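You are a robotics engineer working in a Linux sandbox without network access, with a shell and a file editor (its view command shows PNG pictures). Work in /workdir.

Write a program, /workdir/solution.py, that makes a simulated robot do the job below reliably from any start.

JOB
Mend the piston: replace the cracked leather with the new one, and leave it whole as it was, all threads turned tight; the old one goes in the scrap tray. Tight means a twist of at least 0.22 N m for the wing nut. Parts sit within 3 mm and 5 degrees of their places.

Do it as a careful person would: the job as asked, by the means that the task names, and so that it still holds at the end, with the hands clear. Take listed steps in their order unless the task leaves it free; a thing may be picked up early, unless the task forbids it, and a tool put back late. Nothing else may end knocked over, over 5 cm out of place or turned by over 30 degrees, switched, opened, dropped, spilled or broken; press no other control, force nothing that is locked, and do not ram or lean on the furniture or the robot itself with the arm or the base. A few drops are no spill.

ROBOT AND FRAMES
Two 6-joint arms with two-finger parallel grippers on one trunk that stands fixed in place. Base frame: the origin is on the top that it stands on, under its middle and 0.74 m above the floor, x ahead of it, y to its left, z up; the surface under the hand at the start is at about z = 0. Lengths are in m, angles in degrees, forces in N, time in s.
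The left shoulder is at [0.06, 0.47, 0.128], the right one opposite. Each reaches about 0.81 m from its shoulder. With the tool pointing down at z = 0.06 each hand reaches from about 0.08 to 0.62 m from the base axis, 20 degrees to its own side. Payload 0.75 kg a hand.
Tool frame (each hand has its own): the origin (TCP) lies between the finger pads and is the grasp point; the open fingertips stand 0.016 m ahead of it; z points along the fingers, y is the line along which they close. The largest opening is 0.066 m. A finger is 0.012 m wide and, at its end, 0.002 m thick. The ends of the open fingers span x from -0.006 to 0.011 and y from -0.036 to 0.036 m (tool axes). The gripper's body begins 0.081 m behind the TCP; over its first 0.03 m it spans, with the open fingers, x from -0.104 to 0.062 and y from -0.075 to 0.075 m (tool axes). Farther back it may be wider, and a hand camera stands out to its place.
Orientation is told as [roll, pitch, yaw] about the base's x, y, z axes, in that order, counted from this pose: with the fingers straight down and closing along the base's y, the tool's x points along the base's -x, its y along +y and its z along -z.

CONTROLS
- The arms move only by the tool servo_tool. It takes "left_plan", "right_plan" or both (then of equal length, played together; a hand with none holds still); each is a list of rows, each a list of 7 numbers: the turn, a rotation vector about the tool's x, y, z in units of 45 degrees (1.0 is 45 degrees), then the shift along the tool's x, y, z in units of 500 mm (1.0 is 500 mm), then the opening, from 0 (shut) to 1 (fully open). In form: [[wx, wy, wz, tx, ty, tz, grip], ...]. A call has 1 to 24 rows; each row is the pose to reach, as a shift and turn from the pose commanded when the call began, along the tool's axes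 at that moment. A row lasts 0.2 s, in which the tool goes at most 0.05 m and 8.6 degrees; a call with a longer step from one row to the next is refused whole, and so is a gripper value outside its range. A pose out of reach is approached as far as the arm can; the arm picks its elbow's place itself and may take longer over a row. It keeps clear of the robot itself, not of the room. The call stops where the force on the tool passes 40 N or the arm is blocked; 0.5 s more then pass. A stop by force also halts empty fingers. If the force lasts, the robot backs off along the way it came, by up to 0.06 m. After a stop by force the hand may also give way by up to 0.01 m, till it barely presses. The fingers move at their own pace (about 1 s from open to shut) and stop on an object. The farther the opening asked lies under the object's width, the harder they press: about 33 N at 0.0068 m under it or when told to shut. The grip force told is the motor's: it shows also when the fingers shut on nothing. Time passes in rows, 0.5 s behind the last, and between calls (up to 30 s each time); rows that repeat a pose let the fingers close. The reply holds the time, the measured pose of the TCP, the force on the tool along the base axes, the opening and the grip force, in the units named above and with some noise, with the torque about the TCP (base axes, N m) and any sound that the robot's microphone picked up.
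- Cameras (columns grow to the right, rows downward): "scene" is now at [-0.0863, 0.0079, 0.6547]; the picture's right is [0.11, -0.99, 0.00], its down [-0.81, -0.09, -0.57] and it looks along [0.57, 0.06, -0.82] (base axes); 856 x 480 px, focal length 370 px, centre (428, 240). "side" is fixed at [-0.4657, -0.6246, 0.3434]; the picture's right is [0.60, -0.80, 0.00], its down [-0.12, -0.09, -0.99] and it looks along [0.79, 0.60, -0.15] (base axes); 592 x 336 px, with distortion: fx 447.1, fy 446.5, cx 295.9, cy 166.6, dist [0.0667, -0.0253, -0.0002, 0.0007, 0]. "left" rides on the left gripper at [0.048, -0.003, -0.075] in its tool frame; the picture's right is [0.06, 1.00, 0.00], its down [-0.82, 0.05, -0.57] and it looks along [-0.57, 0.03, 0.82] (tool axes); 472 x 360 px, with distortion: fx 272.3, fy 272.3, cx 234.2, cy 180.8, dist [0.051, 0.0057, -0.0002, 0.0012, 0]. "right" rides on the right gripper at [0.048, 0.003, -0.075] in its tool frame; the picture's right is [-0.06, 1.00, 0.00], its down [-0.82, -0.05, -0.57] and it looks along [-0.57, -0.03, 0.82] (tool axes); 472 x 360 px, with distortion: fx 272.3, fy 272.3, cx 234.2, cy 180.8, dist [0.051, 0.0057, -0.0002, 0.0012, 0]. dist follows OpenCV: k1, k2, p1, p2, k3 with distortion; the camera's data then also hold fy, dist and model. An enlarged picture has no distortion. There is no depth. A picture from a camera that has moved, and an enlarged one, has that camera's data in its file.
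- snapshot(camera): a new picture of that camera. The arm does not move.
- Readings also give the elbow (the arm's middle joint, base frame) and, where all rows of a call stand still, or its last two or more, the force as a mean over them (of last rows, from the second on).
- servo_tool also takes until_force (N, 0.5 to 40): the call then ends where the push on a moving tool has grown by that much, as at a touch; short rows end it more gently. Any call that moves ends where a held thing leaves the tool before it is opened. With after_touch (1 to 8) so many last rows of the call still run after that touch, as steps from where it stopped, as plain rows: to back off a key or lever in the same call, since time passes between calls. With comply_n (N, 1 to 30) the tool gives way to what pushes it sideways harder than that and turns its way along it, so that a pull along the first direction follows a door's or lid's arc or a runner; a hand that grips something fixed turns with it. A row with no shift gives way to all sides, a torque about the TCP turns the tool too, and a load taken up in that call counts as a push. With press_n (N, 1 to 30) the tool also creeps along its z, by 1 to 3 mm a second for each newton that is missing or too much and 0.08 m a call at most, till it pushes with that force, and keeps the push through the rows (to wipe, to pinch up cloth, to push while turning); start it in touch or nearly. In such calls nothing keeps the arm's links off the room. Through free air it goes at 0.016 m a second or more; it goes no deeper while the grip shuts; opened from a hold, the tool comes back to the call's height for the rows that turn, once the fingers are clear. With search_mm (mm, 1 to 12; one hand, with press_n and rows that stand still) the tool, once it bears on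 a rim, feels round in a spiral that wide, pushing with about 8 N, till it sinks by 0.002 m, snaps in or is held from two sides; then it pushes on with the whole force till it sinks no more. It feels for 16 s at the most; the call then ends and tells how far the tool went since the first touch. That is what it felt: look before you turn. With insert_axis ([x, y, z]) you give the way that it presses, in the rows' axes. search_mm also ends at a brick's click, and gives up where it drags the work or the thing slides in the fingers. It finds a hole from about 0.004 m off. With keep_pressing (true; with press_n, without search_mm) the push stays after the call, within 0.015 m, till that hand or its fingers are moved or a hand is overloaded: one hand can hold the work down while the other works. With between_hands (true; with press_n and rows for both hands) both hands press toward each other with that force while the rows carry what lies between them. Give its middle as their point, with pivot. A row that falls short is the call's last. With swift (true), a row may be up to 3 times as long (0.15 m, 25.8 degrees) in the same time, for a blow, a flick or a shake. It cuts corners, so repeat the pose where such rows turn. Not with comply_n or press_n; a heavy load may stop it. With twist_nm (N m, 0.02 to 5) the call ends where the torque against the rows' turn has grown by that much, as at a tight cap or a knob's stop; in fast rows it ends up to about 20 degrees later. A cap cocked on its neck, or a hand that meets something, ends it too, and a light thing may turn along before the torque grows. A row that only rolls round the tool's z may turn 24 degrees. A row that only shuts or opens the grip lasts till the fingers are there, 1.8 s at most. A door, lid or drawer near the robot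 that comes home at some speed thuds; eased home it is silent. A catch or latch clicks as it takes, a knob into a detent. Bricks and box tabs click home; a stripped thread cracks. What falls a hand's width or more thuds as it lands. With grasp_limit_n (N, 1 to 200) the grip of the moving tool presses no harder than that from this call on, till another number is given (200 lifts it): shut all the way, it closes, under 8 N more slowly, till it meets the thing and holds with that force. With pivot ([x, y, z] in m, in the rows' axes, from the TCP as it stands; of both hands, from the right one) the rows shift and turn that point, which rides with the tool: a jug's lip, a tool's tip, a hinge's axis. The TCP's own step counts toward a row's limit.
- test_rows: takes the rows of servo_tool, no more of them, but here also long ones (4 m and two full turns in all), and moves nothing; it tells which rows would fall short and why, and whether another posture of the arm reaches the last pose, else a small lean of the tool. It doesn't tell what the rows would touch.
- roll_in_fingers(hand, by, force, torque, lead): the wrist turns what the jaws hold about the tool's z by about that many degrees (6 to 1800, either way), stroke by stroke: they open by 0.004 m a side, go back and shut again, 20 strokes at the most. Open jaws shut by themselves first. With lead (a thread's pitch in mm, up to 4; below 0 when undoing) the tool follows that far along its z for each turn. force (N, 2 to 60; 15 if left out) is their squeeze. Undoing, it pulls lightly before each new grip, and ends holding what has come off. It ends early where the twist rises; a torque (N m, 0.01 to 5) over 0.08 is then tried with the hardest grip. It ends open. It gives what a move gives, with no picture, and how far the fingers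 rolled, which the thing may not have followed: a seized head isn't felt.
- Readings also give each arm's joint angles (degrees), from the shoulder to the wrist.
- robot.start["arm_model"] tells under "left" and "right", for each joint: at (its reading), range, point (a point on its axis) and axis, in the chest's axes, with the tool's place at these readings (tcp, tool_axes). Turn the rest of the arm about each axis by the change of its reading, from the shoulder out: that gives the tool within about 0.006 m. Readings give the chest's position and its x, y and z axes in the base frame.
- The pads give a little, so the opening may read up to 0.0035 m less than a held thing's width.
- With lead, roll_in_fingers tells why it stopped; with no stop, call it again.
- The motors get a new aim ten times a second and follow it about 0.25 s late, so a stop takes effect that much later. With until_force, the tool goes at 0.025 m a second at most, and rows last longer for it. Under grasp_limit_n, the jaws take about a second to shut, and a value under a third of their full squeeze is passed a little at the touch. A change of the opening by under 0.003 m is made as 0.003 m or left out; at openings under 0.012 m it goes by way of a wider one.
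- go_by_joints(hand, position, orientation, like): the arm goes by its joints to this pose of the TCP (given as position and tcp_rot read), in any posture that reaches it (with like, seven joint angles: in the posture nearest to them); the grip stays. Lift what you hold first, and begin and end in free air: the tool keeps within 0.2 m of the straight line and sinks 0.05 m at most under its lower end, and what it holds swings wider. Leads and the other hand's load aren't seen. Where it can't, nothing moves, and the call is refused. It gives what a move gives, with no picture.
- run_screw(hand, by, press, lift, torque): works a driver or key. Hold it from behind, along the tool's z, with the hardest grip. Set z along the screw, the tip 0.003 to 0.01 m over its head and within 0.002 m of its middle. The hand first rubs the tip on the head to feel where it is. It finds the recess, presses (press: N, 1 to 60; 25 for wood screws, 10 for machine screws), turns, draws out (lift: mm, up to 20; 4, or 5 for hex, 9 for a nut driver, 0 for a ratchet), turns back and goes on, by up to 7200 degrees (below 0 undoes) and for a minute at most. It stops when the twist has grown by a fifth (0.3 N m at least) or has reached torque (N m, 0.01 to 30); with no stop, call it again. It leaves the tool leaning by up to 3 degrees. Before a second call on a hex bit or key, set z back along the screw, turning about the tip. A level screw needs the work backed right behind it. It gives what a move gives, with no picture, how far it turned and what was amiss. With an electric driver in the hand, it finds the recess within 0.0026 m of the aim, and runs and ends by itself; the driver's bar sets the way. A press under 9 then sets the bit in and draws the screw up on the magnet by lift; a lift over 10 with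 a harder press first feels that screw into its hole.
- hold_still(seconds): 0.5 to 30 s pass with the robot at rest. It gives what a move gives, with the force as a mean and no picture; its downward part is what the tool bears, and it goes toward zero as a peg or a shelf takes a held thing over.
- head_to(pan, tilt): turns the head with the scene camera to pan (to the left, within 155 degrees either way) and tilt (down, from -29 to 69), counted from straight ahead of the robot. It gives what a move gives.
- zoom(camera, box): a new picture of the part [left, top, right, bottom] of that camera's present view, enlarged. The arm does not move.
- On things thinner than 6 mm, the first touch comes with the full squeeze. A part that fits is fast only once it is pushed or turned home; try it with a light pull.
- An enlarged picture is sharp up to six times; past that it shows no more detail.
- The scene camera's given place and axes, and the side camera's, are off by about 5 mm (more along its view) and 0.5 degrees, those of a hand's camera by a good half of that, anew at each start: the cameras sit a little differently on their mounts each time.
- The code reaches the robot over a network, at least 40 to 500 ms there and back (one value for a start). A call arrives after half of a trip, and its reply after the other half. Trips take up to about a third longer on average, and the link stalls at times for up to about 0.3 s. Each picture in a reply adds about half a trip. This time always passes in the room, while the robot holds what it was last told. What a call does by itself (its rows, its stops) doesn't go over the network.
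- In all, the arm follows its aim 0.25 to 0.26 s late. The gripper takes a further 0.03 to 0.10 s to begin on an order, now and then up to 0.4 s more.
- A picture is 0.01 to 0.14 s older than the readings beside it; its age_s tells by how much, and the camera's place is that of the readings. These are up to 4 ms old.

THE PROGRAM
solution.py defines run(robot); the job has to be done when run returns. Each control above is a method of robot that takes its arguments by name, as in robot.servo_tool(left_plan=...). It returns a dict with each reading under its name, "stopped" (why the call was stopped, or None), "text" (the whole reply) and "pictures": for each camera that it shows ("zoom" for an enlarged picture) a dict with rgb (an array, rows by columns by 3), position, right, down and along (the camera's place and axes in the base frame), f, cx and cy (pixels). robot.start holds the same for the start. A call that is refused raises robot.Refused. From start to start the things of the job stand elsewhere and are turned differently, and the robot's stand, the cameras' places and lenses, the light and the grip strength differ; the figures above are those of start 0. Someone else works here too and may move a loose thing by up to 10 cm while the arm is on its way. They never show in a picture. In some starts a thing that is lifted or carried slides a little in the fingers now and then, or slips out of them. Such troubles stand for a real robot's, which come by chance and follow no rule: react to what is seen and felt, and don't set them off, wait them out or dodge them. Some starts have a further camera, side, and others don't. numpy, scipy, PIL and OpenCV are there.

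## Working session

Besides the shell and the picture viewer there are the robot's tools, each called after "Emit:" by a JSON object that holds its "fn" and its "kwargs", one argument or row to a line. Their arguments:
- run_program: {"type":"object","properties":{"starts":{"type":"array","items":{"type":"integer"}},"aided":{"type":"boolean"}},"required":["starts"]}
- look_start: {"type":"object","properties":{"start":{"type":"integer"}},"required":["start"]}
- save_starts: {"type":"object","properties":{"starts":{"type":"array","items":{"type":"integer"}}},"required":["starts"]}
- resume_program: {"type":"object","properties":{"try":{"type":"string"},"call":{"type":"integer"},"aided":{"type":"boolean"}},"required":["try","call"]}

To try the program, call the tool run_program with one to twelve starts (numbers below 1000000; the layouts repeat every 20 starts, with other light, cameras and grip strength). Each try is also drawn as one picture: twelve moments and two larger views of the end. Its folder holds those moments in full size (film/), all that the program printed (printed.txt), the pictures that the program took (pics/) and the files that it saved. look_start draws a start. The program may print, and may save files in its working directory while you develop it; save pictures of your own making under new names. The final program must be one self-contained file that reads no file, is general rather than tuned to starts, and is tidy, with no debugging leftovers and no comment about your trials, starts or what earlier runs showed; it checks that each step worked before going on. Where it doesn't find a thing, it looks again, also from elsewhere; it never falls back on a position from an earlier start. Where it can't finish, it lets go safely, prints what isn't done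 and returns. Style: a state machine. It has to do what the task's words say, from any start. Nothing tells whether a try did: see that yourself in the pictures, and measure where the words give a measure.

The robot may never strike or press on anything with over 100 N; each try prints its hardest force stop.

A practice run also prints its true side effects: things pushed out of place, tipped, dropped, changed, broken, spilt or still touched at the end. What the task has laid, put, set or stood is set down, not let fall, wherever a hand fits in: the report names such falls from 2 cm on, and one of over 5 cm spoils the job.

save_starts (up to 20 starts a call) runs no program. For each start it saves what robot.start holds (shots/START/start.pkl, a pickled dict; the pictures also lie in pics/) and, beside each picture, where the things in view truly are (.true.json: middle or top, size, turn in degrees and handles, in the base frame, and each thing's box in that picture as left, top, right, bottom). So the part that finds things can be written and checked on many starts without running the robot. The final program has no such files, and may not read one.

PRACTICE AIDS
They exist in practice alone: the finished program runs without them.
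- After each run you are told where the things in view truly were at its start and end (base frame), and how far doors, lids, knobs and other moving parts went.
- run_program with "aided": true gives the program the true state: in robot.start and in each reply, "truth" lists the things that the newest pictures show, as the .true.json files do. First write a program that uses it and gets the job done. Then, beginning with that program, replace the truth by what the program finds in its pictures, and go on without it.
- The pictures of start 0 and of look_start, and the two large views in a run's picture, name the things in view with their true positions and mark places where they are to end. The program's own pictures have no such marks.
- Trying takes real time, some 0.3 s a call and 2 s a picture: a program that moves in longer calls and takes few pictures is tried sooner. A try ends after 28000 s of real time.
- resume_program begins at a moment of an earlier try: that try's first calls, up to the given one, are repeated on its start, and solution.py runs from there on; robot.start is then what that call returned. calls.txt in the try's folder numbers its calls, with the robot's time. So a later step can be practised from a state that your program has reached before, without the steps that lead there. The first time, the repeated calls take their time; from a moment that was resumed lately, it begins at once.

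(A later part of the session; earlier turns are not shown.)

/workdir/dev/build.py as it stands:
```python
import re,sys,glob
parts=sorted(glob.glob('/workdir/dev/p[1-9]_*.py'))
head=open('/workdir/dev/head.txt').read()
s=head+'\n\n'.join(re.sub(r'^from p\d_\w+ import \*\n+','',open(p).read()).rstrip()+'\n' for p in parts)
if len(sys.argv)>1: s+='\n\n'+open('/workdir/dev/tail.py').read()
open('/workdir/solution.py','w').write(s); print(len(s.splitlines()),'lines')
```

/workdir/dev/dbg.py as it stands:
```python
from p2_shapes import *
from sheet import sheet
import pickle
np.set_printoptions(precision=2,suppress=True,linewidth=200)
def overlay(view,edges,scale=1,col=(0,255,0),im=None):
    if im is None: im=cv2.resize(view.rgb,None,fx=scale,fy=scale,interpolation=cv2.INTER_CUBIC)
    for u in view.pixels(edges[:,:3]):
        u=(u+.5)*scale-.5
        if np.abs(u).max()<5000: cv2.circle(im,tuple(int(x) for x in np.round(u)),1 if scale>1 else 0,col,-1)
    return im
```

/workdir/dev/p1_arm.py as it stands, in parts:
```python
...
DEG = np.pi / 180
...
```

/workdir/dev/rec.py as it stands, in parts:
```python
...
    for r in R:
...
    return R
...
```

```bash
The cracked leather goes to the scrap tray, by way of the other hand where the tray is too
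far. Then the new leather and the parked parts go on the rod and the nut is turned tight.
Things are found by matching the edges of their shapes in the cameras' pictures.
"""

E
cat > tail.py <<'E'
# ---- development tail
import pickle, time, traceback
np.set_printoptions(precision=1, suppress=True, linewidth=220)
LOG=open('log.txt','w'); REC=[]; CTX={}
def log(*a): print('%.0f'%CTX.get('t',0),*a,file=LOG,flush=True)
NAMES={'spreader':'brass spreader','weight':'iron valve weight'}
def keep(tag,view,**kw):
    v=View.__new__(View); v.__dict__.update(view.__dict__); v.tensors={}; v.fields={}; v.screens=[]
    ok,buf=cv2.imencode('.png',view.rgb); d=dict(v.__dict__); d['rgb']=buf
    for k in ('pose','hand'): d[k]=d[k] and (d[k].p,d[k].R)
    REC.append(dict(tag=tag,t=CTX.get('t'),view=d,**kw)); return len(REC)-1
def pz(p): return p and (p.p,p.R)
def drawn(view,shape,pose,screens): return view.pixels(placed(shape.outline(pose,view.pose.p,screens),pose)[:,:3]).astype(np.float32) if pose else np.zeros((0,2))
SH={id(CUP):'CUP',id(NUT):'NUT',id(WEIGHT):'WEIGHT',id(SPREADER):'SPREADER',id(TRAY):'TRAY',id(LEAFLET):'LEAFLET'}
def tru(name):
    t=[t for t in CTX.get('truth') or [] if t['name']==NAMES.get(name,name) and 'centre' in t]
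    return t and (np.array(t[0]['centre'])*1e3,t[0]['yaw'],t[0]['tilt'])
def hook():
    g=globals()
    fp,fs,fh,ff,rf=fit_piston,find_standing,find_held,fit_fingertips,refine
    def fit_piston_(view,piston,stack,wide=False):
        seen,b=fp(view,piston,stack,wide); e=piston.error_to(seen)
        i=keep('piston',view,px=view.pixels(seen.out(np.vstack(piston_edges(view,seen,stack))[:,:3])).astype(np.float32),pose=pz(piston),n=len(stack))
        log('  #%d piston'%i,'wide'*wide,e[:3]*1e3,e[3:]/DEG,len(b),b.mean().round(2) if len(b) else 0); return seen,b
    def find_standing_(view,shape,guesses,reach,screens,spread):
        CTX['in']=1; p,b=fs(view,shape,guesses,reach,screens,spread); CTX['in']=0; q=guesses[len(guesses)//2]
        i=keep('stand '+SH[id(shape)],view,px=drawn(view,shape,p,screens),pose=pz(q))
        log('  #%d stand'%i,SH[id(shape)],'hand' if view.hand else 'scene',p and (p.p*1e3),p and (p.p-q.p)*1e3,p and round(p.yaw/DEG),round(b,2)); return p,b
    def find_held_(view,shape,held):
        CTX['in']=1; h,b=fh(view,shape,held); CTX['in']=0; e=held.error_to(h)
        i=keep('held '+SH[id(shape)],view,px=drawn(view,shape,view.hand*h,view.screens[:1]),pose=pz(held),gap=CTX['gap'])
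        log('  #%d held'%i,SH[id(shape)],h.p*1e3,'d',e[:3]*1e3,e[3:]/DEG,round(b,2)); return h,b
    def fit_fingertips_(view,gap):
        x,b=ff(view,gap); log('  #%d tips'%keep('tips',view),x*1e3,round(b,2)); return x,b
    def refine_(view,shape,pose,spread,screens):
        p,b=rf(view,shape,pose,spread,screens)
        if not CTX.get('in'):
            i=keep('refine '+SH[id(shape)],view,px=drawn(view,shape,p,screens),pose=pz(pose)) if not REC or REC[-1]['t']!=CTX['t'] else len(REC)-1
            log('  #%d refine'%i,SH[id(shape)],p.p*1e3,round(p.yaw/DEG,1),round(b,2))
        return p,b
    g.update(fit_piston=fit_piston_,find_standing=find_standing_,find_held=find_held_,fit_fingertips=fit_fingertips_,refine=refine_)
    rd=Arm.read
    def read(self,reply):
        rd(self,reply); CTX['t']=reply['time_s']; CTX['gap']=self.gap; CTX['n']=CTX.get('n',0)
        extra=[l for l in reply['text'].split('\n') if not l.startswith(('left','right','chest','head','time','stops so far'))]
        if extra and reply is not self.robot.start: log('  !!',self.side,'call',CTX['n'],extra,'gap',self.gap)
        if reply is not self.robot.start and np.abs(self.force).max()>22: log('  !F',self.side,self.force,self.pose.p*1e3)
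    Arm.read=read
    def wrapm(cls,name,after):
        f=getattr(cls,name)
        def w(self,*a,**k):
            r=f(self,*a,**k); after(self,a,r); return r
        w.__name__=name; setattr(cls,name,w)
    wrapm(Arm,'press',lambda A,a,r: log('  press',A.side,(A.pose*A.held if A.load else A.pose).p*1e3,'left %.1f'%(r*1e3),'F',A.force))
    wrapm(Arm,'jaws',lambda A,a,r: A.grip==0 and log('  shut',A.side,A.pose.p*1e3,'yaw %.0f lean %.1f q6 %.0f'%(A.pose.yaw/DEG,A.pose.lean/DEG,A.q[5]/DEG),A.gap))
    wrapm(Arm,'roll',lambda A,a,r: A.grip==0 and log('  roll %.0f'%(a[0]/DEG),A.pose.p*1e3,'q6 %.1f Tz %.2f'%(A.q[5]/DEG,A.torque[2]),A.gap))
    wrapm(Arm,'settle',lambda A,a,r: r or log('  unsettled',A.side,A.pose.error_to(a[0])[:3]*1e3))
    for n in 'survey unscrew take_off park scrap fetch fit tighten screw_down pull_tight inspect recover give_up'.split():
        def mk(n,f):
            def w(self):
                b=self.bench; log(n.upper(),'call',CTX['n'],[a.load and a.load.name for a in self.arms],len(b.stack),'cpu %.0f'%time.process_time())
                try: return f(self)
                except Exception as e:
                    log('TROUBLE',repr(e),'call',CTX['n'],[f'{x.name}:{x.lineno}' for x in traceback.extract_tb(e.__traceback__)][1:]); raise
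            return w
        setattr(Job,n,mk(n,getattr(Job,n)))
class Proxy:
    def __init__(s,r): s._r=r; s.start=r.start; s.Refused=r.Refused
    def __getattr__(s,n):
        f=getattr(s._r,n)
        def w(**k):
            CTX['n']=CTX.get('n',0)+1; r=f(**k)
            if n in('zoom','snapshot') and r.get('truth') is not None:
                T={t['name']:(t['centre'],t['yaw'],t['tilt']) for t in r['truth'] if 'centre' in t}; old=CTX.setdefault('T',{})
                for name,t in T.items():
                    if name not in old or np.abs(np.subtract(t[0],old[name][0])).max()>.0015 or abs(t[2]-old[name][2])>2: log('    true',name,np.array(t[0])*1e3,t[1],t[2]); old[name]=t
            return r
        return w
def run(robot):
    hook()
    try: Job(Proxy(robot)).run()
    finally:
        log('END calls',CTX['n'],'cpu %.0f'%time.process_time()); pickle.dump(REC,open('rec.pkl','wb'))
E
cat > rec.py <<'E'
from dbg import *
import sys,re
def load(d):
    R=pickle.load(open(f'/workdir/runs/{d}/rec.pkl','rb'))
    for r in R:
        v=View.__new__(View); v.__dict__.update(r['view']); v.rgb=cv2.imdecode(v.rgb,1); v.pose=Pose(*v.pose); v.hand=v.hand and Pose(*v.hand); r['view']=v
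        if r.get('pose'): r['pose']=Pose(*r['pose'])
    return R
if __name__=='__main__':
    ims=[];labels=[]
    for spec in sys.argv[2:]:
        d,pat=spec.split(':'); R=load(d)
        idx=[int(i) for i in pat.split(',')] if pat[0].isdigit() or pat[0]=='-' else [i for i,r in enumerate(R) if re.search(pat,r['tag'])]
        for i in idx:
            r=R[i]; im=cv2.resize(r['view'].rgb,None,fx=2,fy=2,interpolation=cv2.INTER_CUBIC)
            for u in r.get('px',[]):
                if np.abs(u).max()<3000: cv2.circle(im,tuple(int(x) for x in np.round((u+.5)*2-.5)),1,(0,255,0),-1)
            h,w=im.shape[:2]; W=int(h*1.31); ims.append(im[:,(w-W)//2:(w-W)//2+W] if w>W+4 else im); labels.append(f"{d[4:]} {i} {r['tag']}")
    c=int(sys.argv[1]); sheet(ims,'/workdir/pics/a.png',cols=c,w=min(620,1600//c),labels=labels)
E
python3 build.py d && python3 -m pyflakes ../solution.py 2>/dev/null | head; python3 -c "import runpy; runpy.run_path('/workdir/solution.py')"; rm -f log.txt; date
```

```text
1549 lines
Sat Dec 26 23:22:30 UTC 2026
```

Emit:
{"fn": "run_program", "kwargs": {
  "starts": [0],
  "aided": true
}}

```text
start 0: the program ran to its end; ended at 652 s after 404 calls; force stops 0; side effects: none; picture: runs/013_start0/film.png
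truly, at the start (base frame, m): new leather middle [0.258, 0.278, 0.009], turned 70.0 degrees; brass spreader middle [0.27, 0.05, 0.079], turned -90.0 degrees; iron valve weight middle [0.27, 0.05, 0.099], turned -90.0 degrees; wing nut middle [0.27, 0.05, 0.12], turned -90.0 degrees; cracked leather middle [0.27, 0.05, 0.071], turned -90.0 degrees; scrap tray top [0.255, -0.112, 0.004], turned -103.0 degrees; piston leaflet middle [0.566, -0.022, 0.133], turned -99.0 degrees; scrap tray middle [0.255, -0.112, 0.013], turned -103.0 degrees
truly, at the end (base frame, m): new leather middle [0.269, 0.051, 0.071], turned 111.0 degrees; brass spreader middle [0.27, 0.051, 0.079], turned -71.0 degrees; iron valve weight middle [0.27, 0.051, 0.099], turned -95.0 degrees; wing nut middle [0.27, 0.05, 0.12], turned -15.0 degrees; cracked leather middle [0.27, -0.111, 0.013], turned 88.0 degrees; scrap tray top [0.255, -0.112, 0.004], turned -103.0 degrees; scrap tray middle [0.255, -0.112, 0.013], turned -103.0 degrees
Trouble: the tray is not where it was
The piston is mended.
```

```bash
cd /workdir; grep -v -e ' roll ' runs/013_start0/log.txt | awk '!/shut left/ || NR%4==0' | sed 's/  */ /g; s/\[ /[/g' | cut -c1-150
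```

```text
0 SURVEY call 0 [None, None] 4 cpu 0
6 true new leather [258. 278. 9.] 70.0 0
6 true brass spreader [270. 50. 79.] -90.0 0
6 true iron valve weight [270. 50. 99.] -90.0 0
6 true wing nut [270. 50. 120.] -90.0 0
6 true cracked leather [270. 50. 71.] -90.0 0
6 #0 piston wide [-0.7 -0.5 2.4] [0. -0.6 0.4] 958 0.76
6 #0 refine TRAY [264.2 -113. -0.6] 77.1 0.62
6 #0 refine LEAFLET [450.7 -0. 0. ] -9.4 0.73
6 #1 stand CUP scene None None None 0.0
6 #2 stand CUP scene [263.9 278.3 0.7] [-0.6 -0.3 0.7] -1 0.94
6 UNSCREW call 11 [None, None] 4 cpu 9
25 true scrap tray [255. -112. 13.] -103.0 0
25 true piston leaflet [566. -22. 133.] -99.0 0
25 #3 tips [0.3 -1.9 -1.4] 0.81
25 #4 piston wide [-12.7 8.9 -0.1] [1.3 1.4 -4.6] 927 0.72
25 #5 piston [-0.1 0. 0.3] [-0. -0. 0.] 921 0.8
30 #6 piston [1.9 0.9 0.5] [0.1 0.1 -0. ] 928 0.71
32 #7 piston [-2.1 0.1 0.1] [-0.2 0. -0.2] 908 0.66
35 #8 piston [-0. -0.5 -0.4] [-0.1 -0. 0.1] 883 0.72
35 #8 refine NUT [277.7 50.7 105.9] 0.5 0.76
35 #8 refine NUT [277.7 50.8 106.1] 0.4 0.77
35 #8 refine NUT [277.7 50.7 105.9] 173.8 0.56
50 shut left [277.7 51.1 125.4] yaw -89 lean 0.3 q6 -32 0.023
56 #9 refine NUT [277.9 50.1 106.7] 121.3 0.79
56 #9 refine NUT [278. 50.2 106.9] 121.3 0.79
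56 #9 refine NUT [277.9 50. 106.7] 128.0 0.58
60 shut left [278.1 49.6 126.3] yaw -149 lean 0.1 q6 -91 0.023
93 shut left [278.9 49.6 131.5] yaw -148 lean 0.3 q6 -90 0.023
130 shut left [278.3 49.7 133.7] yaw -148 lean 0.3 q6 -90 0.023
150 press left [277.4 48.9 138.5] left -4.2 F [1. -3. -1.7]
158 shut left [279.3 50. 134.7] yaw -147 lean 0.2 q6 -90 0.023
163 press left [275.6 48.8 139.2] left -2.3 F [2.9 -4.7 0.7]
165 PARK call 95 ['wing nut', None] 3 cpu 12
165 true wing nut [269. 52. 146.] 29.0 0
165 #10 held NUT [-1.6 0.9 18.3] d [-1.5 0.9 -1.2] [0. -0.3 1.9] 0.74
170 true wing nut [145. 49. 64.] -75.0 0
170 #11 held NUT [-1.7 0.9 18.7] d [-0.1 0. 0.4] [-0. 0.3 0. ] 0.8
175 press left [149. 44.9 -0. ] left 4.0 F [-1.1 2.5 -1. ]
178 TAKE_OFF call 103 [None, None] 3 cpu 13
183 true wing nut [141. 52. 14.] -75.0 0
183 #12 piston [0.3 0.5 0.4] [0.1 -0. 0.1] 777 0.79
196 PARK call 114 ['weight', None] 2 cpu 13
196 true iron valve weight [271. 51. 140.] -90.0 0
196 #13 held WEIGHT [0. 0.9 19.5] d [0.1 0.9 0.1] [0.1 0.2 -0. ] 0.86
200 true iron valve weight [266. 180. 56.] -90.0 1
200 #14 held WEIGHT [-0. 0.9 19.6] d [-0.1 0. 0.1] [0. -0.1 -0. ] 0.84
204 press left [270. 179.7 -1.8] left 2.1 F [-0.7 -0.1 -1.4]
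207 press left [271.2 177.7 -1.9] left 6.1 F [-2.4 3.8 -2.8]
210 TAKE_OFF call 124 [None, None] 2 cpu 14
214 true iron valve weight [266. 181. 7.] -90.0 0
214 #15 piston [-0.5 -0.1 -0. ] [-0.2 0.1 0. ] 878 0.77
229 unsettled left [0.1 0.6 -1.5]
233 PARK call 138 ['spreader', None] 1 cpu 14
233 true brass spreader [270. 51. 127.] -76.0 1
233 #16 held SPREADER [0.6 0.5 32.5] d [-0.5 0.5 3. ] [1.3 0. -0.1] 0.89
236 true brass spreader [384. 137. 60.] -121.0 1
236 #17 held SPREADER [0.5 0.6 32.5] d [-0.1 0. 0. ] [0. -0.1 -0.3] 0.85
242 press left [391.2 134. -1.4] left 2.6 F [3.6 -4.1 -0.8]
244 TAKE_OFF call 146 [None, None] 1 cpu 15
249 true brass spreader [385. 133. 13.] -122.0 0
249 #18 piston [0. -0.1 -0. ] [-0.2 0.3 -0.1] 584 0.76
265 PARK call 159 ['cracked leather', None] 0 cpu 15
265 true cracked leather [271. 50. 143.] -87.0 1
265 #19 held CUP [0.6 0.7 21.7] d [1.4 0.7 -1. ] [0.7 -0. -2.7] 0.74
271 true cracked leather [126. -51. 48.] 179.0 1
271 #20 held CUP [0.1 0.8 22.2] d [-0.5 0.1 0.5] [-0.1 -0.5 -0. ] 0.72
282 press left [135.7 -62.4 1.4] left 5.3 F [0.9 -3.7 -0.1]
284 FETCH call 171 [None, None] 0 cpu 16
299 true cracked leather [126. -55. 9.] -180.0 0
299 #21 tips [1.4 -1.1 -2.9] 0.96
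299 #22 piston wide [-13.6 6.5 2.4] [1.1 0.7 0.9] 315 0.8
299 #23 piston [0.2 0. -0. ] [0. -0. -0.1] 317 0.79
304 #24 stand CUP hand [131.8 -52. 0.8] [-3.9 10.4 0.8] -90 0.85
307 #25 stand CUP hand [132.2 -51.8 0.8] [0.4 0.2 -0.1] -90 0.82
317 shut right [132.2 -52.5 22.5] yaw 75 lean 0.2 q6 5 0.0542
318 true cracked leather [126. -56. 51.] -180.0 0
318 #26 held CUP [-0.5 -0. 21.8] d [0.2 -0. 0.1] [0.1 -0.3 0. ] 0.74
318 SCRAP call 192 [None, 'cracked leather'] 0 cpu 18
318 #27 held CUP [-0.3 -0. 21.4] d [0.2 -0. -0.3] [-0. 0.1 -2.2] 0.71
323 true cracked leather [257. -112. 103.] 120.0 1
323 #28 refine TRAY [259.5 -108.3 0.5] 76.7 0.31
323 #28 refine TRAY [257.5 -107.9 -2.3] 75.0 0.28
323 #28 refine TRAY [258.4 -109.7 -6.7] 76.1 0.32
323 TROUBLE Trouble('the tray is not where it was') call 195 ['scrap:1123']
323 RECOVER call 195 [None, 'cracked leather'] 0 cpu 18
324 shut right [263.1 -112. 115.9] yaw 15 lean 1.0 q6 45 0.0542
324 SURVEY call 196 [None, 'cracked leather'] 0 cpu 18
329 true cracked leather [297. -468. 204.] 105.0 1
329 #29 refine TRAY [264.6 -110.9 -0.5] 77.1 0.63
329 #29 refine LEAFLET [450.9 -0. -0.1] -9.5 0.73
329 #30 stand CUP scene [263.6 278.1 1.2] [-0.3 -0.2 0.5] -1 0.94
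329 #31 stand SPREADER scene [392.8 134.8 -0.3] [1.6 0.8 -0.3] -45 0.88
329 #32 stand WEIGHT scene [273.2 181. 0.2] [2. 3.2 0.2] 0 0.87
329 #33 stand NUT scene [147.8 51.1 -0.1] [-1.3 6.2 -0.1] 15 0.8
329 SCRAP call 203 [None, 'cracked leather'] 0 cpu 22
329 #34 held CUP [-0.4 0. 21.6] d [-0.1 0. 0.2] [-0.4 -0.1 1.3] 0.78
339 true cracked leather [259. -115. 96.] 91.0 2
339 #35 refine TRAY [278.4 -115.3 -4.7] 77.3 0.51
339 #35 refine TRAY [273.6 -114.3 -4.6] 77.2 0.53
339 #35 refine TRAY [278.5 -115.4 -4.7] 77.1 0.53
341 true cracked leather [269. -110. 56.] 92.0 1
341 #36 held CUP [-0.2 -0. 21.3] d [0.2 -0. -0.3] [0.3 0.2 -1.9] 0.71
346 press right [266.7 -108.1 8.4] left 8.3 F [2.6 5.1 5.2]
349 SURVEY call 213 [None, None] 0 cpu 23
353 true cracked leather [270. -111. 13.] 88.0 0
353 #37 refine TRAY [260.5 -111.9 0.1] 77.1 0.67
353 #37 refine LEAFLET [450.7 0. -0. ] -9.4 0.72
353 #38 stand CUP scene [277.9 -110.8 4.6] [11.2 -2.7 0.6] -178 0.9
353 #39 stand CUP scene [263.4 277.9 1.5] [-0.2 -0.2 0.3] -1 0.94
353 #40 stand SPREADER scene [392.9 134.9 -0.3] [0.1 0. -0. ] -45 0.9
353 #41 stand WEIGHT scene [273.3 181. 0.2] [0. 0. 0.] 0 0.89
353 #42 stand NUT scene [147.8 51.2 -0.3] [0.1 0. -0.1] 15 0.82
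353 FETCH call 221 [None, None] 0 cpu 26
364 #43 stand CUP hand [259.4 276.8 -1.3] [-4. -1.1 -2.8] -1 0.91
371 true new leather [259. 279. 52.] 71.0 0
371 #44 held CUP [-2.7 0.8 21.8] d [-2. 0.8 0.4] [-0.3 -0. 1.7] 0.87
371 FIT call 229 ['new leather', None] 0 cpu 27
375 true new leather [309. 50. 138.] 113.0 1
375 #45 held CUP [-2.3 0.8 21.3] d [0.3 0. -0.5] [-0.1 0.4 -2.6] 0.82
375 #46 piston [-0.1 0.6 -1. ] [0.3 -0.4 -0. ] 182 0.88
388 unsettled left [0.3 0.4 -1.2]
391 press left [277.9 49.8 109.8] left 0.7 F [-2.3 1.6 -2.9]
395 press left [277.9 48.8 63.1] left 5.2 F [-2.1 4.6 -1.9]
400 true new leather [270. 50. 71.] 111.0 0
400 #47 piston [-0.1 -0.5 0.6] [-0.2 0.1 0. ] 576 0.79
400 FETCH call 248 [None, None] 1 cpu 27
405 #48 stand SPREADER hand [389.9 135. -0.7] [-3. 0.2 -0.4] -45 0.85
411 true brass spreader [385. 133. 54.] -125.0 1
411 #49 held SPREADER [-2.8 1.1 28. ] d [-3. 1.1 0.4] [-0.1 0.3 -0.1] 0.85
411 FIT call 256 ['spreader', None] 1 cpu 28
415 true brass spreader [300. 48. 149.] -70.0 0
415 #50 held SPREADER [-2.8 1.1 27.9] d [-0. 0. -0.1] [0. -0.1 -0. ] 0.86
415 #51 piston [-0.3 0.7 0.2] [0.3 0. -0.1] 363 0.84
428 unsettled left [0.1 0.7 -0.1]
431 press left [277.8 49.7 110.6] left 1.5 F [-3. 5.8 -6.4]
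434 press left [278.2 48.8 65.7] left 3.6 F [1.3 -3.8 0.3]
441 true brass spreader [270. 51. 79.] -71.0 0
441 #52 piston [0.4 -0.9 0.1] [-0.6 -0.4 0. ] 894 0.8
441 FETCH call 276 [None, None] 2 cpu 29
446 #53 stand WEIGHT hand [270.9 178.4 -0.8] [-2.4 -2.6 -0.9] 0 0.86
453 true iron valve weight [266. 184. 48.] -90.0 0
453 #54 held WEIGHT [-0.1 1. 20. ] d [-0.7 1. 0.6] [-0.4 0.3 -0. ] 0.82
453 FIT call 284 ['weight', None] 2 cpu 29
456 true iron valve weight [296. 49. 137.] -95.0 0
456 #55 held WEIGHT [-0.1 1. 20. ] d [0. -0. 0.1] [-0. 0.1 0. ] 0.83
456 #56 piston [-0.4 0.5 -0.4] [0.1 0.3 -0.1] 635 0.81
463 press left [278. 49. 109.9] left 0.8 F [-1.7 2.2 -3.6]
466 press left [278.1 48.7 92.2] left 4.2 F [2.2 -3.1 -1. ]
472 true iron valve weight [270. 51. 99.] -95.0 0
472 #57 piston [0.4 -0.4 0.5] [-0.1 -0.2 0.1] 777 0.78
472 FETCH call 298 [None, None] 3 cpu 30
477 #58 stand NUT hand [148.7 45.6 -0.1] [0.9 -5.5 0.2] 15 0.84
490 shut left [148.3 45.3 19.4] yaw -75 lean 0.2 q6 -2 0.023
491 true wing nut [140. 53. 56.] -75.0 0
491 #59 held NUT [-1.2 0.9 19.4] d [-1.5 0.9 -0.1] [-0.1 0.1 -0.1] 0.84
491 FIT call 311 ['wing nut', None] 3 cpu 31
497 true wing nut [303. 65. 149.] 25.0 1
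497 #60 held NUT [-1.1 0.9 19. ] d [0.1 -0. -0.4] [-0.2 -0.2 0.2] 0.79
497 #61 piston [-0.4 0.4 -0.4] [-0. 0.2 -0. ] 420 0.71
505 press left [277.9 47.7 117. ] left 8.0 F [-1. 1.3 -6.5]
505 SCREW_DOWN call 319 [None, None] 4 cpu 32
524 true wing nut [270. 50. 129.] 32.0 0
524 #62 refine NUT [278. 48. 115.1] 122.5 0.8
524 #62 refine NUT [278. 48. 115.1] 122.5 0.79
524 #62 refine NUT [278.1 48.1 114.9] 122.5 0.78
543 shut left [278.6 47.4 133. ] yaw 33 lean 0.4 q6 90 0.023
576 shut left [279.2 47.8 129.5] yaw 32 lean 0.7 q6 90 0.023
610 shut left [278.7 47.7 126.7] yaw 32 lean 0.9 q6 90 0.023
612 !! left call 375 ['stopped in row 5 (left hand): the torque grew by the amount asked; the commanded pose is now the measured one'] gap 0.0232
612 PULL_TIGHT call 375 [None, None] 4 cpu 33
639 INSPECT call 397 [None, None] 4 cpu 33
642 true wing nut [270. 50. 120.] -15.0 0
642 #63 piston [0.3 -0.3 0.6] [0.1 -0.2 0. ] 938 0.67
642 #63 refine NUT [278.7 48.6 105.5] 75.4 0.78
642 #63 refine NUT [278.7 48.6 105.5] 75.4 0.77
642 #63 refine NUT [278.6 48.6 105.7] 75.4 0.78
642 SURVEY call 400 [None, None] 4 cpu 34
649 #64 refine TRAY [264.2 -112.9 -0.6] 77.1 0.61
649 #64 refine LEAFLET [450.8 0.1 -0. ] -9.5 0.74
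649 #65 stand CUP scene [277.7 -110.8 4.9] [-0.2 0. 0.3] -178 0.92
649 END calls 404 cpu 37
```

```bash
cd /workdir/dev; python3 -c "
from rec import *
R=load('013_start0')
for i in (13,16,19): print(R[i]['view'].hand.p*1e3, R[i]['view'].hand.lean/DEG,R[i]['view'].hand.yaw/DEG)
"; grep -A26 PULL_TIGHT ../runs/013_start0/log.txt | grep roll | awk '{printf "%s:%s ", $(NF-3),$(NF-1)}'; sed -n '133,139p' ../runs/013_start0/calls.txt | tr '\n' ';'; python3 rec.py 4 013_start0:28,35,29,37,16,46,61,22
```

```text
[277.91  50.18 151.87] 0.17688930909416603 -2.5656453098482497
[278.48  49.43 146.26] 1.0531790508391585 -2.7779046109026804
[278.15  48.52 156.42] 0.38628151016765483 -2.4290025913561073
49.7:0.19 48.1:0.30 45.7:0.41 43.4:0.43 40.8:0.42 38.2:0.40 35.4:0.37 32.8:0.32 29.5:0.10 27.4:0.19 24.9:0.19 22.5:0.21 20.2:0.25 18.7:0.58 18.4:0.48 16.7:0.61 16.4:0.54 14.6:0.73 14.3:0.63 133 224.3 s servo_tool;134 225.9 s servo_tool;135 227.3 s servo_tool;136 228.7 s servo_tool;137 230.0 s servo_tool;138 232.6 s servo_tool;139 232.8 s zoom;
```

View /workdir/pics/a.png

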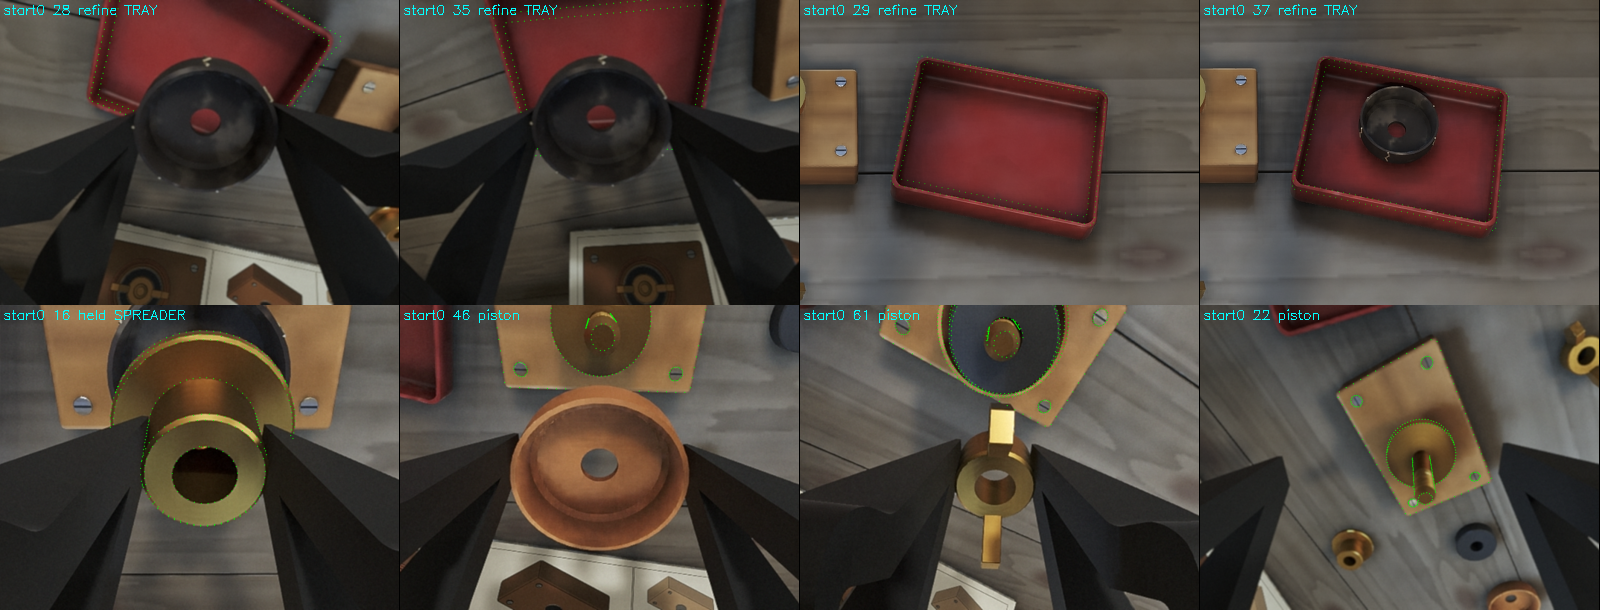

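```bash
cd /workdir/dev; wc -l p*.py tail.py head.txt build.py; cat head.txt p1_arm.py
```

```text
  297 p1_arm.py
  219 p2_shapes.py
   82 p3_things.py
  162 p4_see.py
  141 p5_bench.py
  560 p6_job.py
   83 tail.py
    8 head.txt
    6 build.py
 1558 total
"""Mends the pump piston.

The left hand unscrews the wing nut and parks it, the weight and the spreader on the table.
The cracked leather goes to the scrap tray, by way of the other hand where the tray is too
far. Then the new leather and the parked parts go on the rod and the nut is turned tight.
Things are found by matching the edges of their shapes in the cameras' pictures.
"""

import cv2
import numpy as np
from scipy.spatial.transform import Rotation

MM = 0.001
DEG = np.pi / 180
UP = np.array([0.0, 0.0, 1.0])
DOWN = np.diag([-1.0, 1.0, -1.0])       # tool axes with the fingers straight down
JOINTS = [0, 1, 3, 4, 5, 6]             # the listed joints that move
OPEN = 0.066                            # widest opening
TIP = 0.016                             # the fingertips' lead on the TCP


class Trouble(Exception):
    """A step did not work; the state machine decides what follows."""


# ---------------------------------------------------------------- geometry

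def turn(vector):
    return Rotation.from_rotvec(vector).as_matrix()


def turn_of(matrix):
    return Rotation.from_matrix(matrix).as_rotvec()


def norm(vector):
    return float(np.linalg.norm(vector))


def wrap(angle, period=2 * np.pi):
    return (angle + period / 2) % period - period / 2


class Pose:
    """A rigid placement: position p and axes R (as columns)."""

    def __init__(self, p=(0, 0, 0), R=None):
        self.p = np.array(p, float)
        self.R = np.eye(3) if R is None else np.array(R, float)

    def __mul__(self, other):
        return Pose(self.p + self.R @ other.p, self.R @ other.R)

    def inverse(self):
        return Pose(-self.R.T @ self.p, self.R.T)

    def out(self, points):
        return np.asarray(points) @ self.R.T + self.p

    def into(self, points):
        return (np.asarray(points) - self.p) @ self.R

    def moved(self, shift=(0, 0, 0), rotation=(0, 0, 0)):
        return Pose(self.p + shift, turn(rotation) @ self.R)

    def at_height(self, z):
        return Pose([self.p[0], self.p[1], z], self.R)

    def towards(self, other, share):
        return self.moved(share * (other.p - self.p), share * turn_of(other.R @ self.R.T))

    def error_to(self, other):
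        return np.r_[other.p - self.p, turn_of(other.R @ self.R.T)]

    @property
    def yaw(self):
        return float(np.arctan2(-self.R[0, 1], self.R[1, 1]))

    @property
    def lean(self):
        return float(np.arccos(min(1.0, abs(self.R[2, 2]))))


def upright(p, yaw=0.0):
    return Pose(p, turn(yaw * UP))


def pointing_down(p, yaw=0.0, lean=0.0):
    """A hand's pose; `lean` tips the fingers away from the hand's camera."""
    return Pose(p, turn(yaw * UP) @ turn([0, -lean, 0]) @ DOWN)


def camera_pose(picture):
    axes = np.transpose([picture["right"], picture["down"], picture["along"]])
    return Pose(picture["position"], Rotation.from_matrix(axes).as_matrix())


# ---------------------------------------------------------------- arms

class Arm:
    """One arm, moved in bench coordinates.

    Two things stand between a command and the true fingertips. Friction leaves each
    joint short of its aim by up to `slack`; `play` tracks where in that band it is, and
    every path leads the joints by as much. The readings are off by `offset` (per joint)
    and `shift`, which are learnt from the hand camera's view of the piston block.
    """

    def __init__(self, robot, side):
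        self.robot, self.side = robot, side
        model, chest = robot.start["arm_model"][side], np.array(robot.start["chest position"])
        self.zero = np.array(model["at"])[JOINTS] * DEG
        self.limits = np.array(model["range"])[JOINTS] * DEG
        self.points = np.array(model["point"])[JOINTS] + chest
        axes = np.array(model["axis"])[JOINTS]
        self.axes = axes / np.linalg.norm(axes, axis=1)[:, None]
        self.home = Pose(model["tcp"] + chest, Rotation.from_matrix(np.transpose(model["tool_axes"])).as_matrix())
        self.shoulder, self.wrist = self.points[1], self.home.into(self.points[4])
        bent = np.r_[self.zero[:2], 29 * DEG, self.zero[3:]]
        self.stretch = norm(self.forward(bent)[0].out(self.wrist) - self.shoulder)
        self.offset, self.shift = np.zeros(6), np.zeros(3)
        self.play, self.heading, self.slack_gain = np.zeros(6), np.zeros(6), np.ones(6)
        self.mount = self.read_mount = self.home.inverse() * camera_pose(robot.start["pictures"][side])
        self.calibrated = False
        self.grip, self.load, self.held = 1.0, None, None
        self.read(robot.start)

    def read(self, reply):
        self.reply = reply
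        self.q = np.array(reply[self.side + "_joint angles"])[JOINTS] * DEG
        self.rounding = np.array(reply[self.side + "_position"]) - self.forward(self.q)[0].p
        self.gap = reply[self.side + "_finger_gap"]
        self.force = np.array(reply[self.side + "_wrist_force"])
        self.torque = np.array(reply[self.side + "_ft_torque"])

    # kinematics

    def forward(self, q):
        """The tool's pose and Jacobian at these joint angles."""
        link, axes, points = Pose(), [], []
        for axis, point, R in zip(self.axes, self.points, turn(self.axes * (q - self.zero)[:, None])):
            axes.append(link.R @ axis)
            points.append(link.out(point))
            link = link * Pose(point - R @ point, R)
        tool = link * self.home
        return tool, np.vstack([np.cross(axes, tool.p - np.array(points)).T, np.transpose(axes)])

    def true_at(self, q):
        tool, jacobian = self.forward(q + self.offset)
        return Pose(tool.p + self.shift + self.rounding, tool.R), jacobian

    @property
    def pose(self):
        return self.true_at(self.q)[0]

    def solve(self, goal, q):
        """Joint angles near q that put the tool at the goal, or None."""
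        q = q.copy()
        for _ in range(60):
            tool, jacobian = self.true_at(q)
            error = tool.error_to(goal)
            if np.abs(error).max() < 1e-5:
                return q if np.all((q > self.limits[:, 0] + DEG) & (q < self.limits[:, 1] - DEG)) else None
            step = np.linalg.solve(jacobian.T @ jacobian + 1e-6 * np.eye(6), jacobian.T @ error)
            q += step * min(1.0, 0.4 / np.abs(step).max())
            q[2] = max(q[2], 16 * DEG, 16 * DEG - self.offset[2])
        return None

    def spare(self, pose):
        """How much farther the arm could stretch from this pose."""
        return self.stretch - norm(pose.out(self.wrist) - self.shoulder - self.shift)

    def within_reach(self, pose):
        """The pose, drawn level towards the shoulder as far as the arm needs."""
        way = pose.out(self.wrist) - self.shoulder - self.shift
        excess = norm(way[:2]) - np.sqrt(self.stretch ** 2 - way[2] ** 2)
        return pose.moved(-max(excess, 0.0) * np.r_[way[:2], 0] / norm(way[:2]))

    def bearing(self, point):
        return float(np.arctan2(*(point - self.shoulder)[1::-1]))

    def roll_at(self, pose):
        """The last joint's angle in this pose, near enough."""
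        return wrap(pose.yaw - self.bearing(pose.out(self.wrist)))

    def correct(self, error):
        """Takes in a seen error of the tool's pose (shift, turn) with the least change to the model."""
        goal = self.pose.moved(error[:3], error[3:])
        spread = np.diag(np.r_[np.full(6, 1.5 * DEG), np.full(3, 10 * MM)] ** 2)
        for _ in range(3):
            tool, jacobian = self.true_at(self.q)
            effect = np.hstack([jacobian, np.eye(6)[:, :3]])
            change = spread @ effect.T @ np.linalg.solve(effect @ spread @ effect.T, tool.error_to(goal))
            self.offset += change[:6]
            self.shift += change[6:]

    # motion

    def slack(self, q):
        reach = norm((self.forward(q)[0].p - self.shoulder)[:2])
        return np.array([0.07, max(0.6, 2.15 * reach), 0.3, 0.1, 0.12, 0.08]) * DEG * self.slack_gain

    def servo(self, rows, **options):
        plan = [[float(value) for value in row] for row in rows]
        self.read(self.robot.servo_tool(**{self.side + "_plan": plan}, **options))
        return self.reply["stopped"]

    def send(self, aims):
        """Commands the joint angles one after the other, a row each."""
        start = self.forward(self.q + self.play)[0]
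        poses = [start]
        for aim in aims:
            last, goal = poses[-1], self.forward(aim)[0]
            error = last.error_to(goal)
            count = int(max(norm(error[:3]) / 0.048, norm(error[3:]) / (8.3 * DEG))) + 1
            poses += [last.towards(goal, (i + 1) / count) for i in range(count)]
        stopped = None
        for first in range(0, len(poses) - 1, 24):
            steps = [poses[first].inverse() * pose for pose in poses[first + 1:first + 25]]
            stopped = self.servo([[*turn_of(s.R) / (45 * DEG), *s.p / 0.5, self.grip] for s in steps])
            if stopped:
                break
        self.play = np.zeros(6) if stopped else aims[-1] - self.q
        return stopped

    def follow(self, path, free):
        """Leads the joints along the path by their slack, then slackens them again."""
        before, at, heading, aims = self.q.copy(), self.q.copy(), np.zeros(6), []
        for q in path:
            moving = np.abs(q - at) > 0.03 * DEG
            heading = np.where(moving, np.sign(q - at), heading)
            at = np.where(moving, q, at)
            aims.append(q + heading * self.slack(q))
        stopped = self.send(aims + [aims[-1], path[-1]])
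        if self.load and not self.grips(self.load):
            raise Trouble(f"the {self.load.name} has left the {self.side} hand")
        if stopped and free:
            raise Trouble(f"the {self.side} arm was stopped: {stopped}")
        if stopped:
            return
        slack, short = self.slack(self.q), self.play * heading
        slid = (heading != 0) & (np.abs(self.q - before) > 0.15 * DEG)
        if free:
            reversed_ = slid & (heading * self.heading < 0) & (np.abs(self.q - before) < 10 * DEG)
            self.slack_gain = np.clip(self.slack_gain * (1 + 0.15 * reversed_ * np.clip(short / slack, -1, 1)), 0.6, 1.6)
            self.play = np.where(slid, 0.0, np.clip(self.play, -slack, slack) * (heading == 0))
        self.heading = np.where(slid, heading, self.heading)

    def move(self, *goals, step=0.03, free=True):
        """Goes in straight lines through the goals."""
        pose, q, path = self.pose, self.q, []
        for goal in goals:
            error = pose.error_to(goal)
            count = int(max(norm(error[:3]) / step, norm(error[3:]) / (7.5 * DEG))) + 1
            shares = [(i + 1) / count for i in range(count)]
            if goal is goals[-1]:
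                shares.insert(-1, 1 - 0.25 / count)
            for share in shares:
                q = self.solve(pose.towards(goal, share), q)
                if q is None:
                    raise Trouble(f"the {self.side} hand cannot reach {np.round(goal.p, 3)}")
                path.append(q)
            pose = goal
        self.follow(path, free)

    def settle(self, goal, across=0.6 * MM, along=1.0 * MM, tries=6):
        """Repeats a short move until the tool is at the goal."""
        for _ in range(tries):
            error = self.pose.error_to(goal)
            if norm(error[:2]) < across and abs(error[2]) < along and norm(error[3:]) < 0.8 * DEG:
                return True
            self.move(goal)
        return False

    def press(self, goal, step=0.004):
        """Goes to a goal that may lie beyond a contact, then eases off. Gives the height left over."""
        self.move(goal, step=step, free=False)
        left = self.pose.p[2] - goal.p[2]
        self.send([self.q])
        return left

    def roll(self, angle, rise=0.0, pace=22 * DEG, rest=0, **options):
        """Turns the wrist alone, anticlockwise from above, while the hand rises by `rise`."""
        aim = self.q + self.play
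        tool, jacobian = self.forward(aim)
        aim += np.linalg.solve(jacobian, np.r_[-rise * tool.R[:, 2], 0, 0, 0])
        aim[5] += angle
        count = max(1, int(np.ceil(abs(angle) / pace)))
        shares = np.minimum(np.arange(1, count + rest + 1) / count, 1)
        stopped = self.servo([[0, 0, -s * angle / (45 * DEG), 0, 0, -s * rise / 0.5, self.grip] for s in shares], **options)
        self.play = np.zeros(6) if stopped else aim - self.q
        return stopped

    def jaws(self, opening):
        self.grip = float(np.clip(opening / OPEN, 0, 1))
        before = self.q
        stopped = self.servo([[0, 0, 0, 0, 0, 0, self.grip]])
        self.play = np.zeros(6) if stopped else self.play + before - self.q

    def grips(self, part):
        return self.grip == 0 and abs(self.gap - part.width) < 3.5 * MM

    def release(self, opening=OPEN):
        self.load = None
        self.jaws(opening)
```

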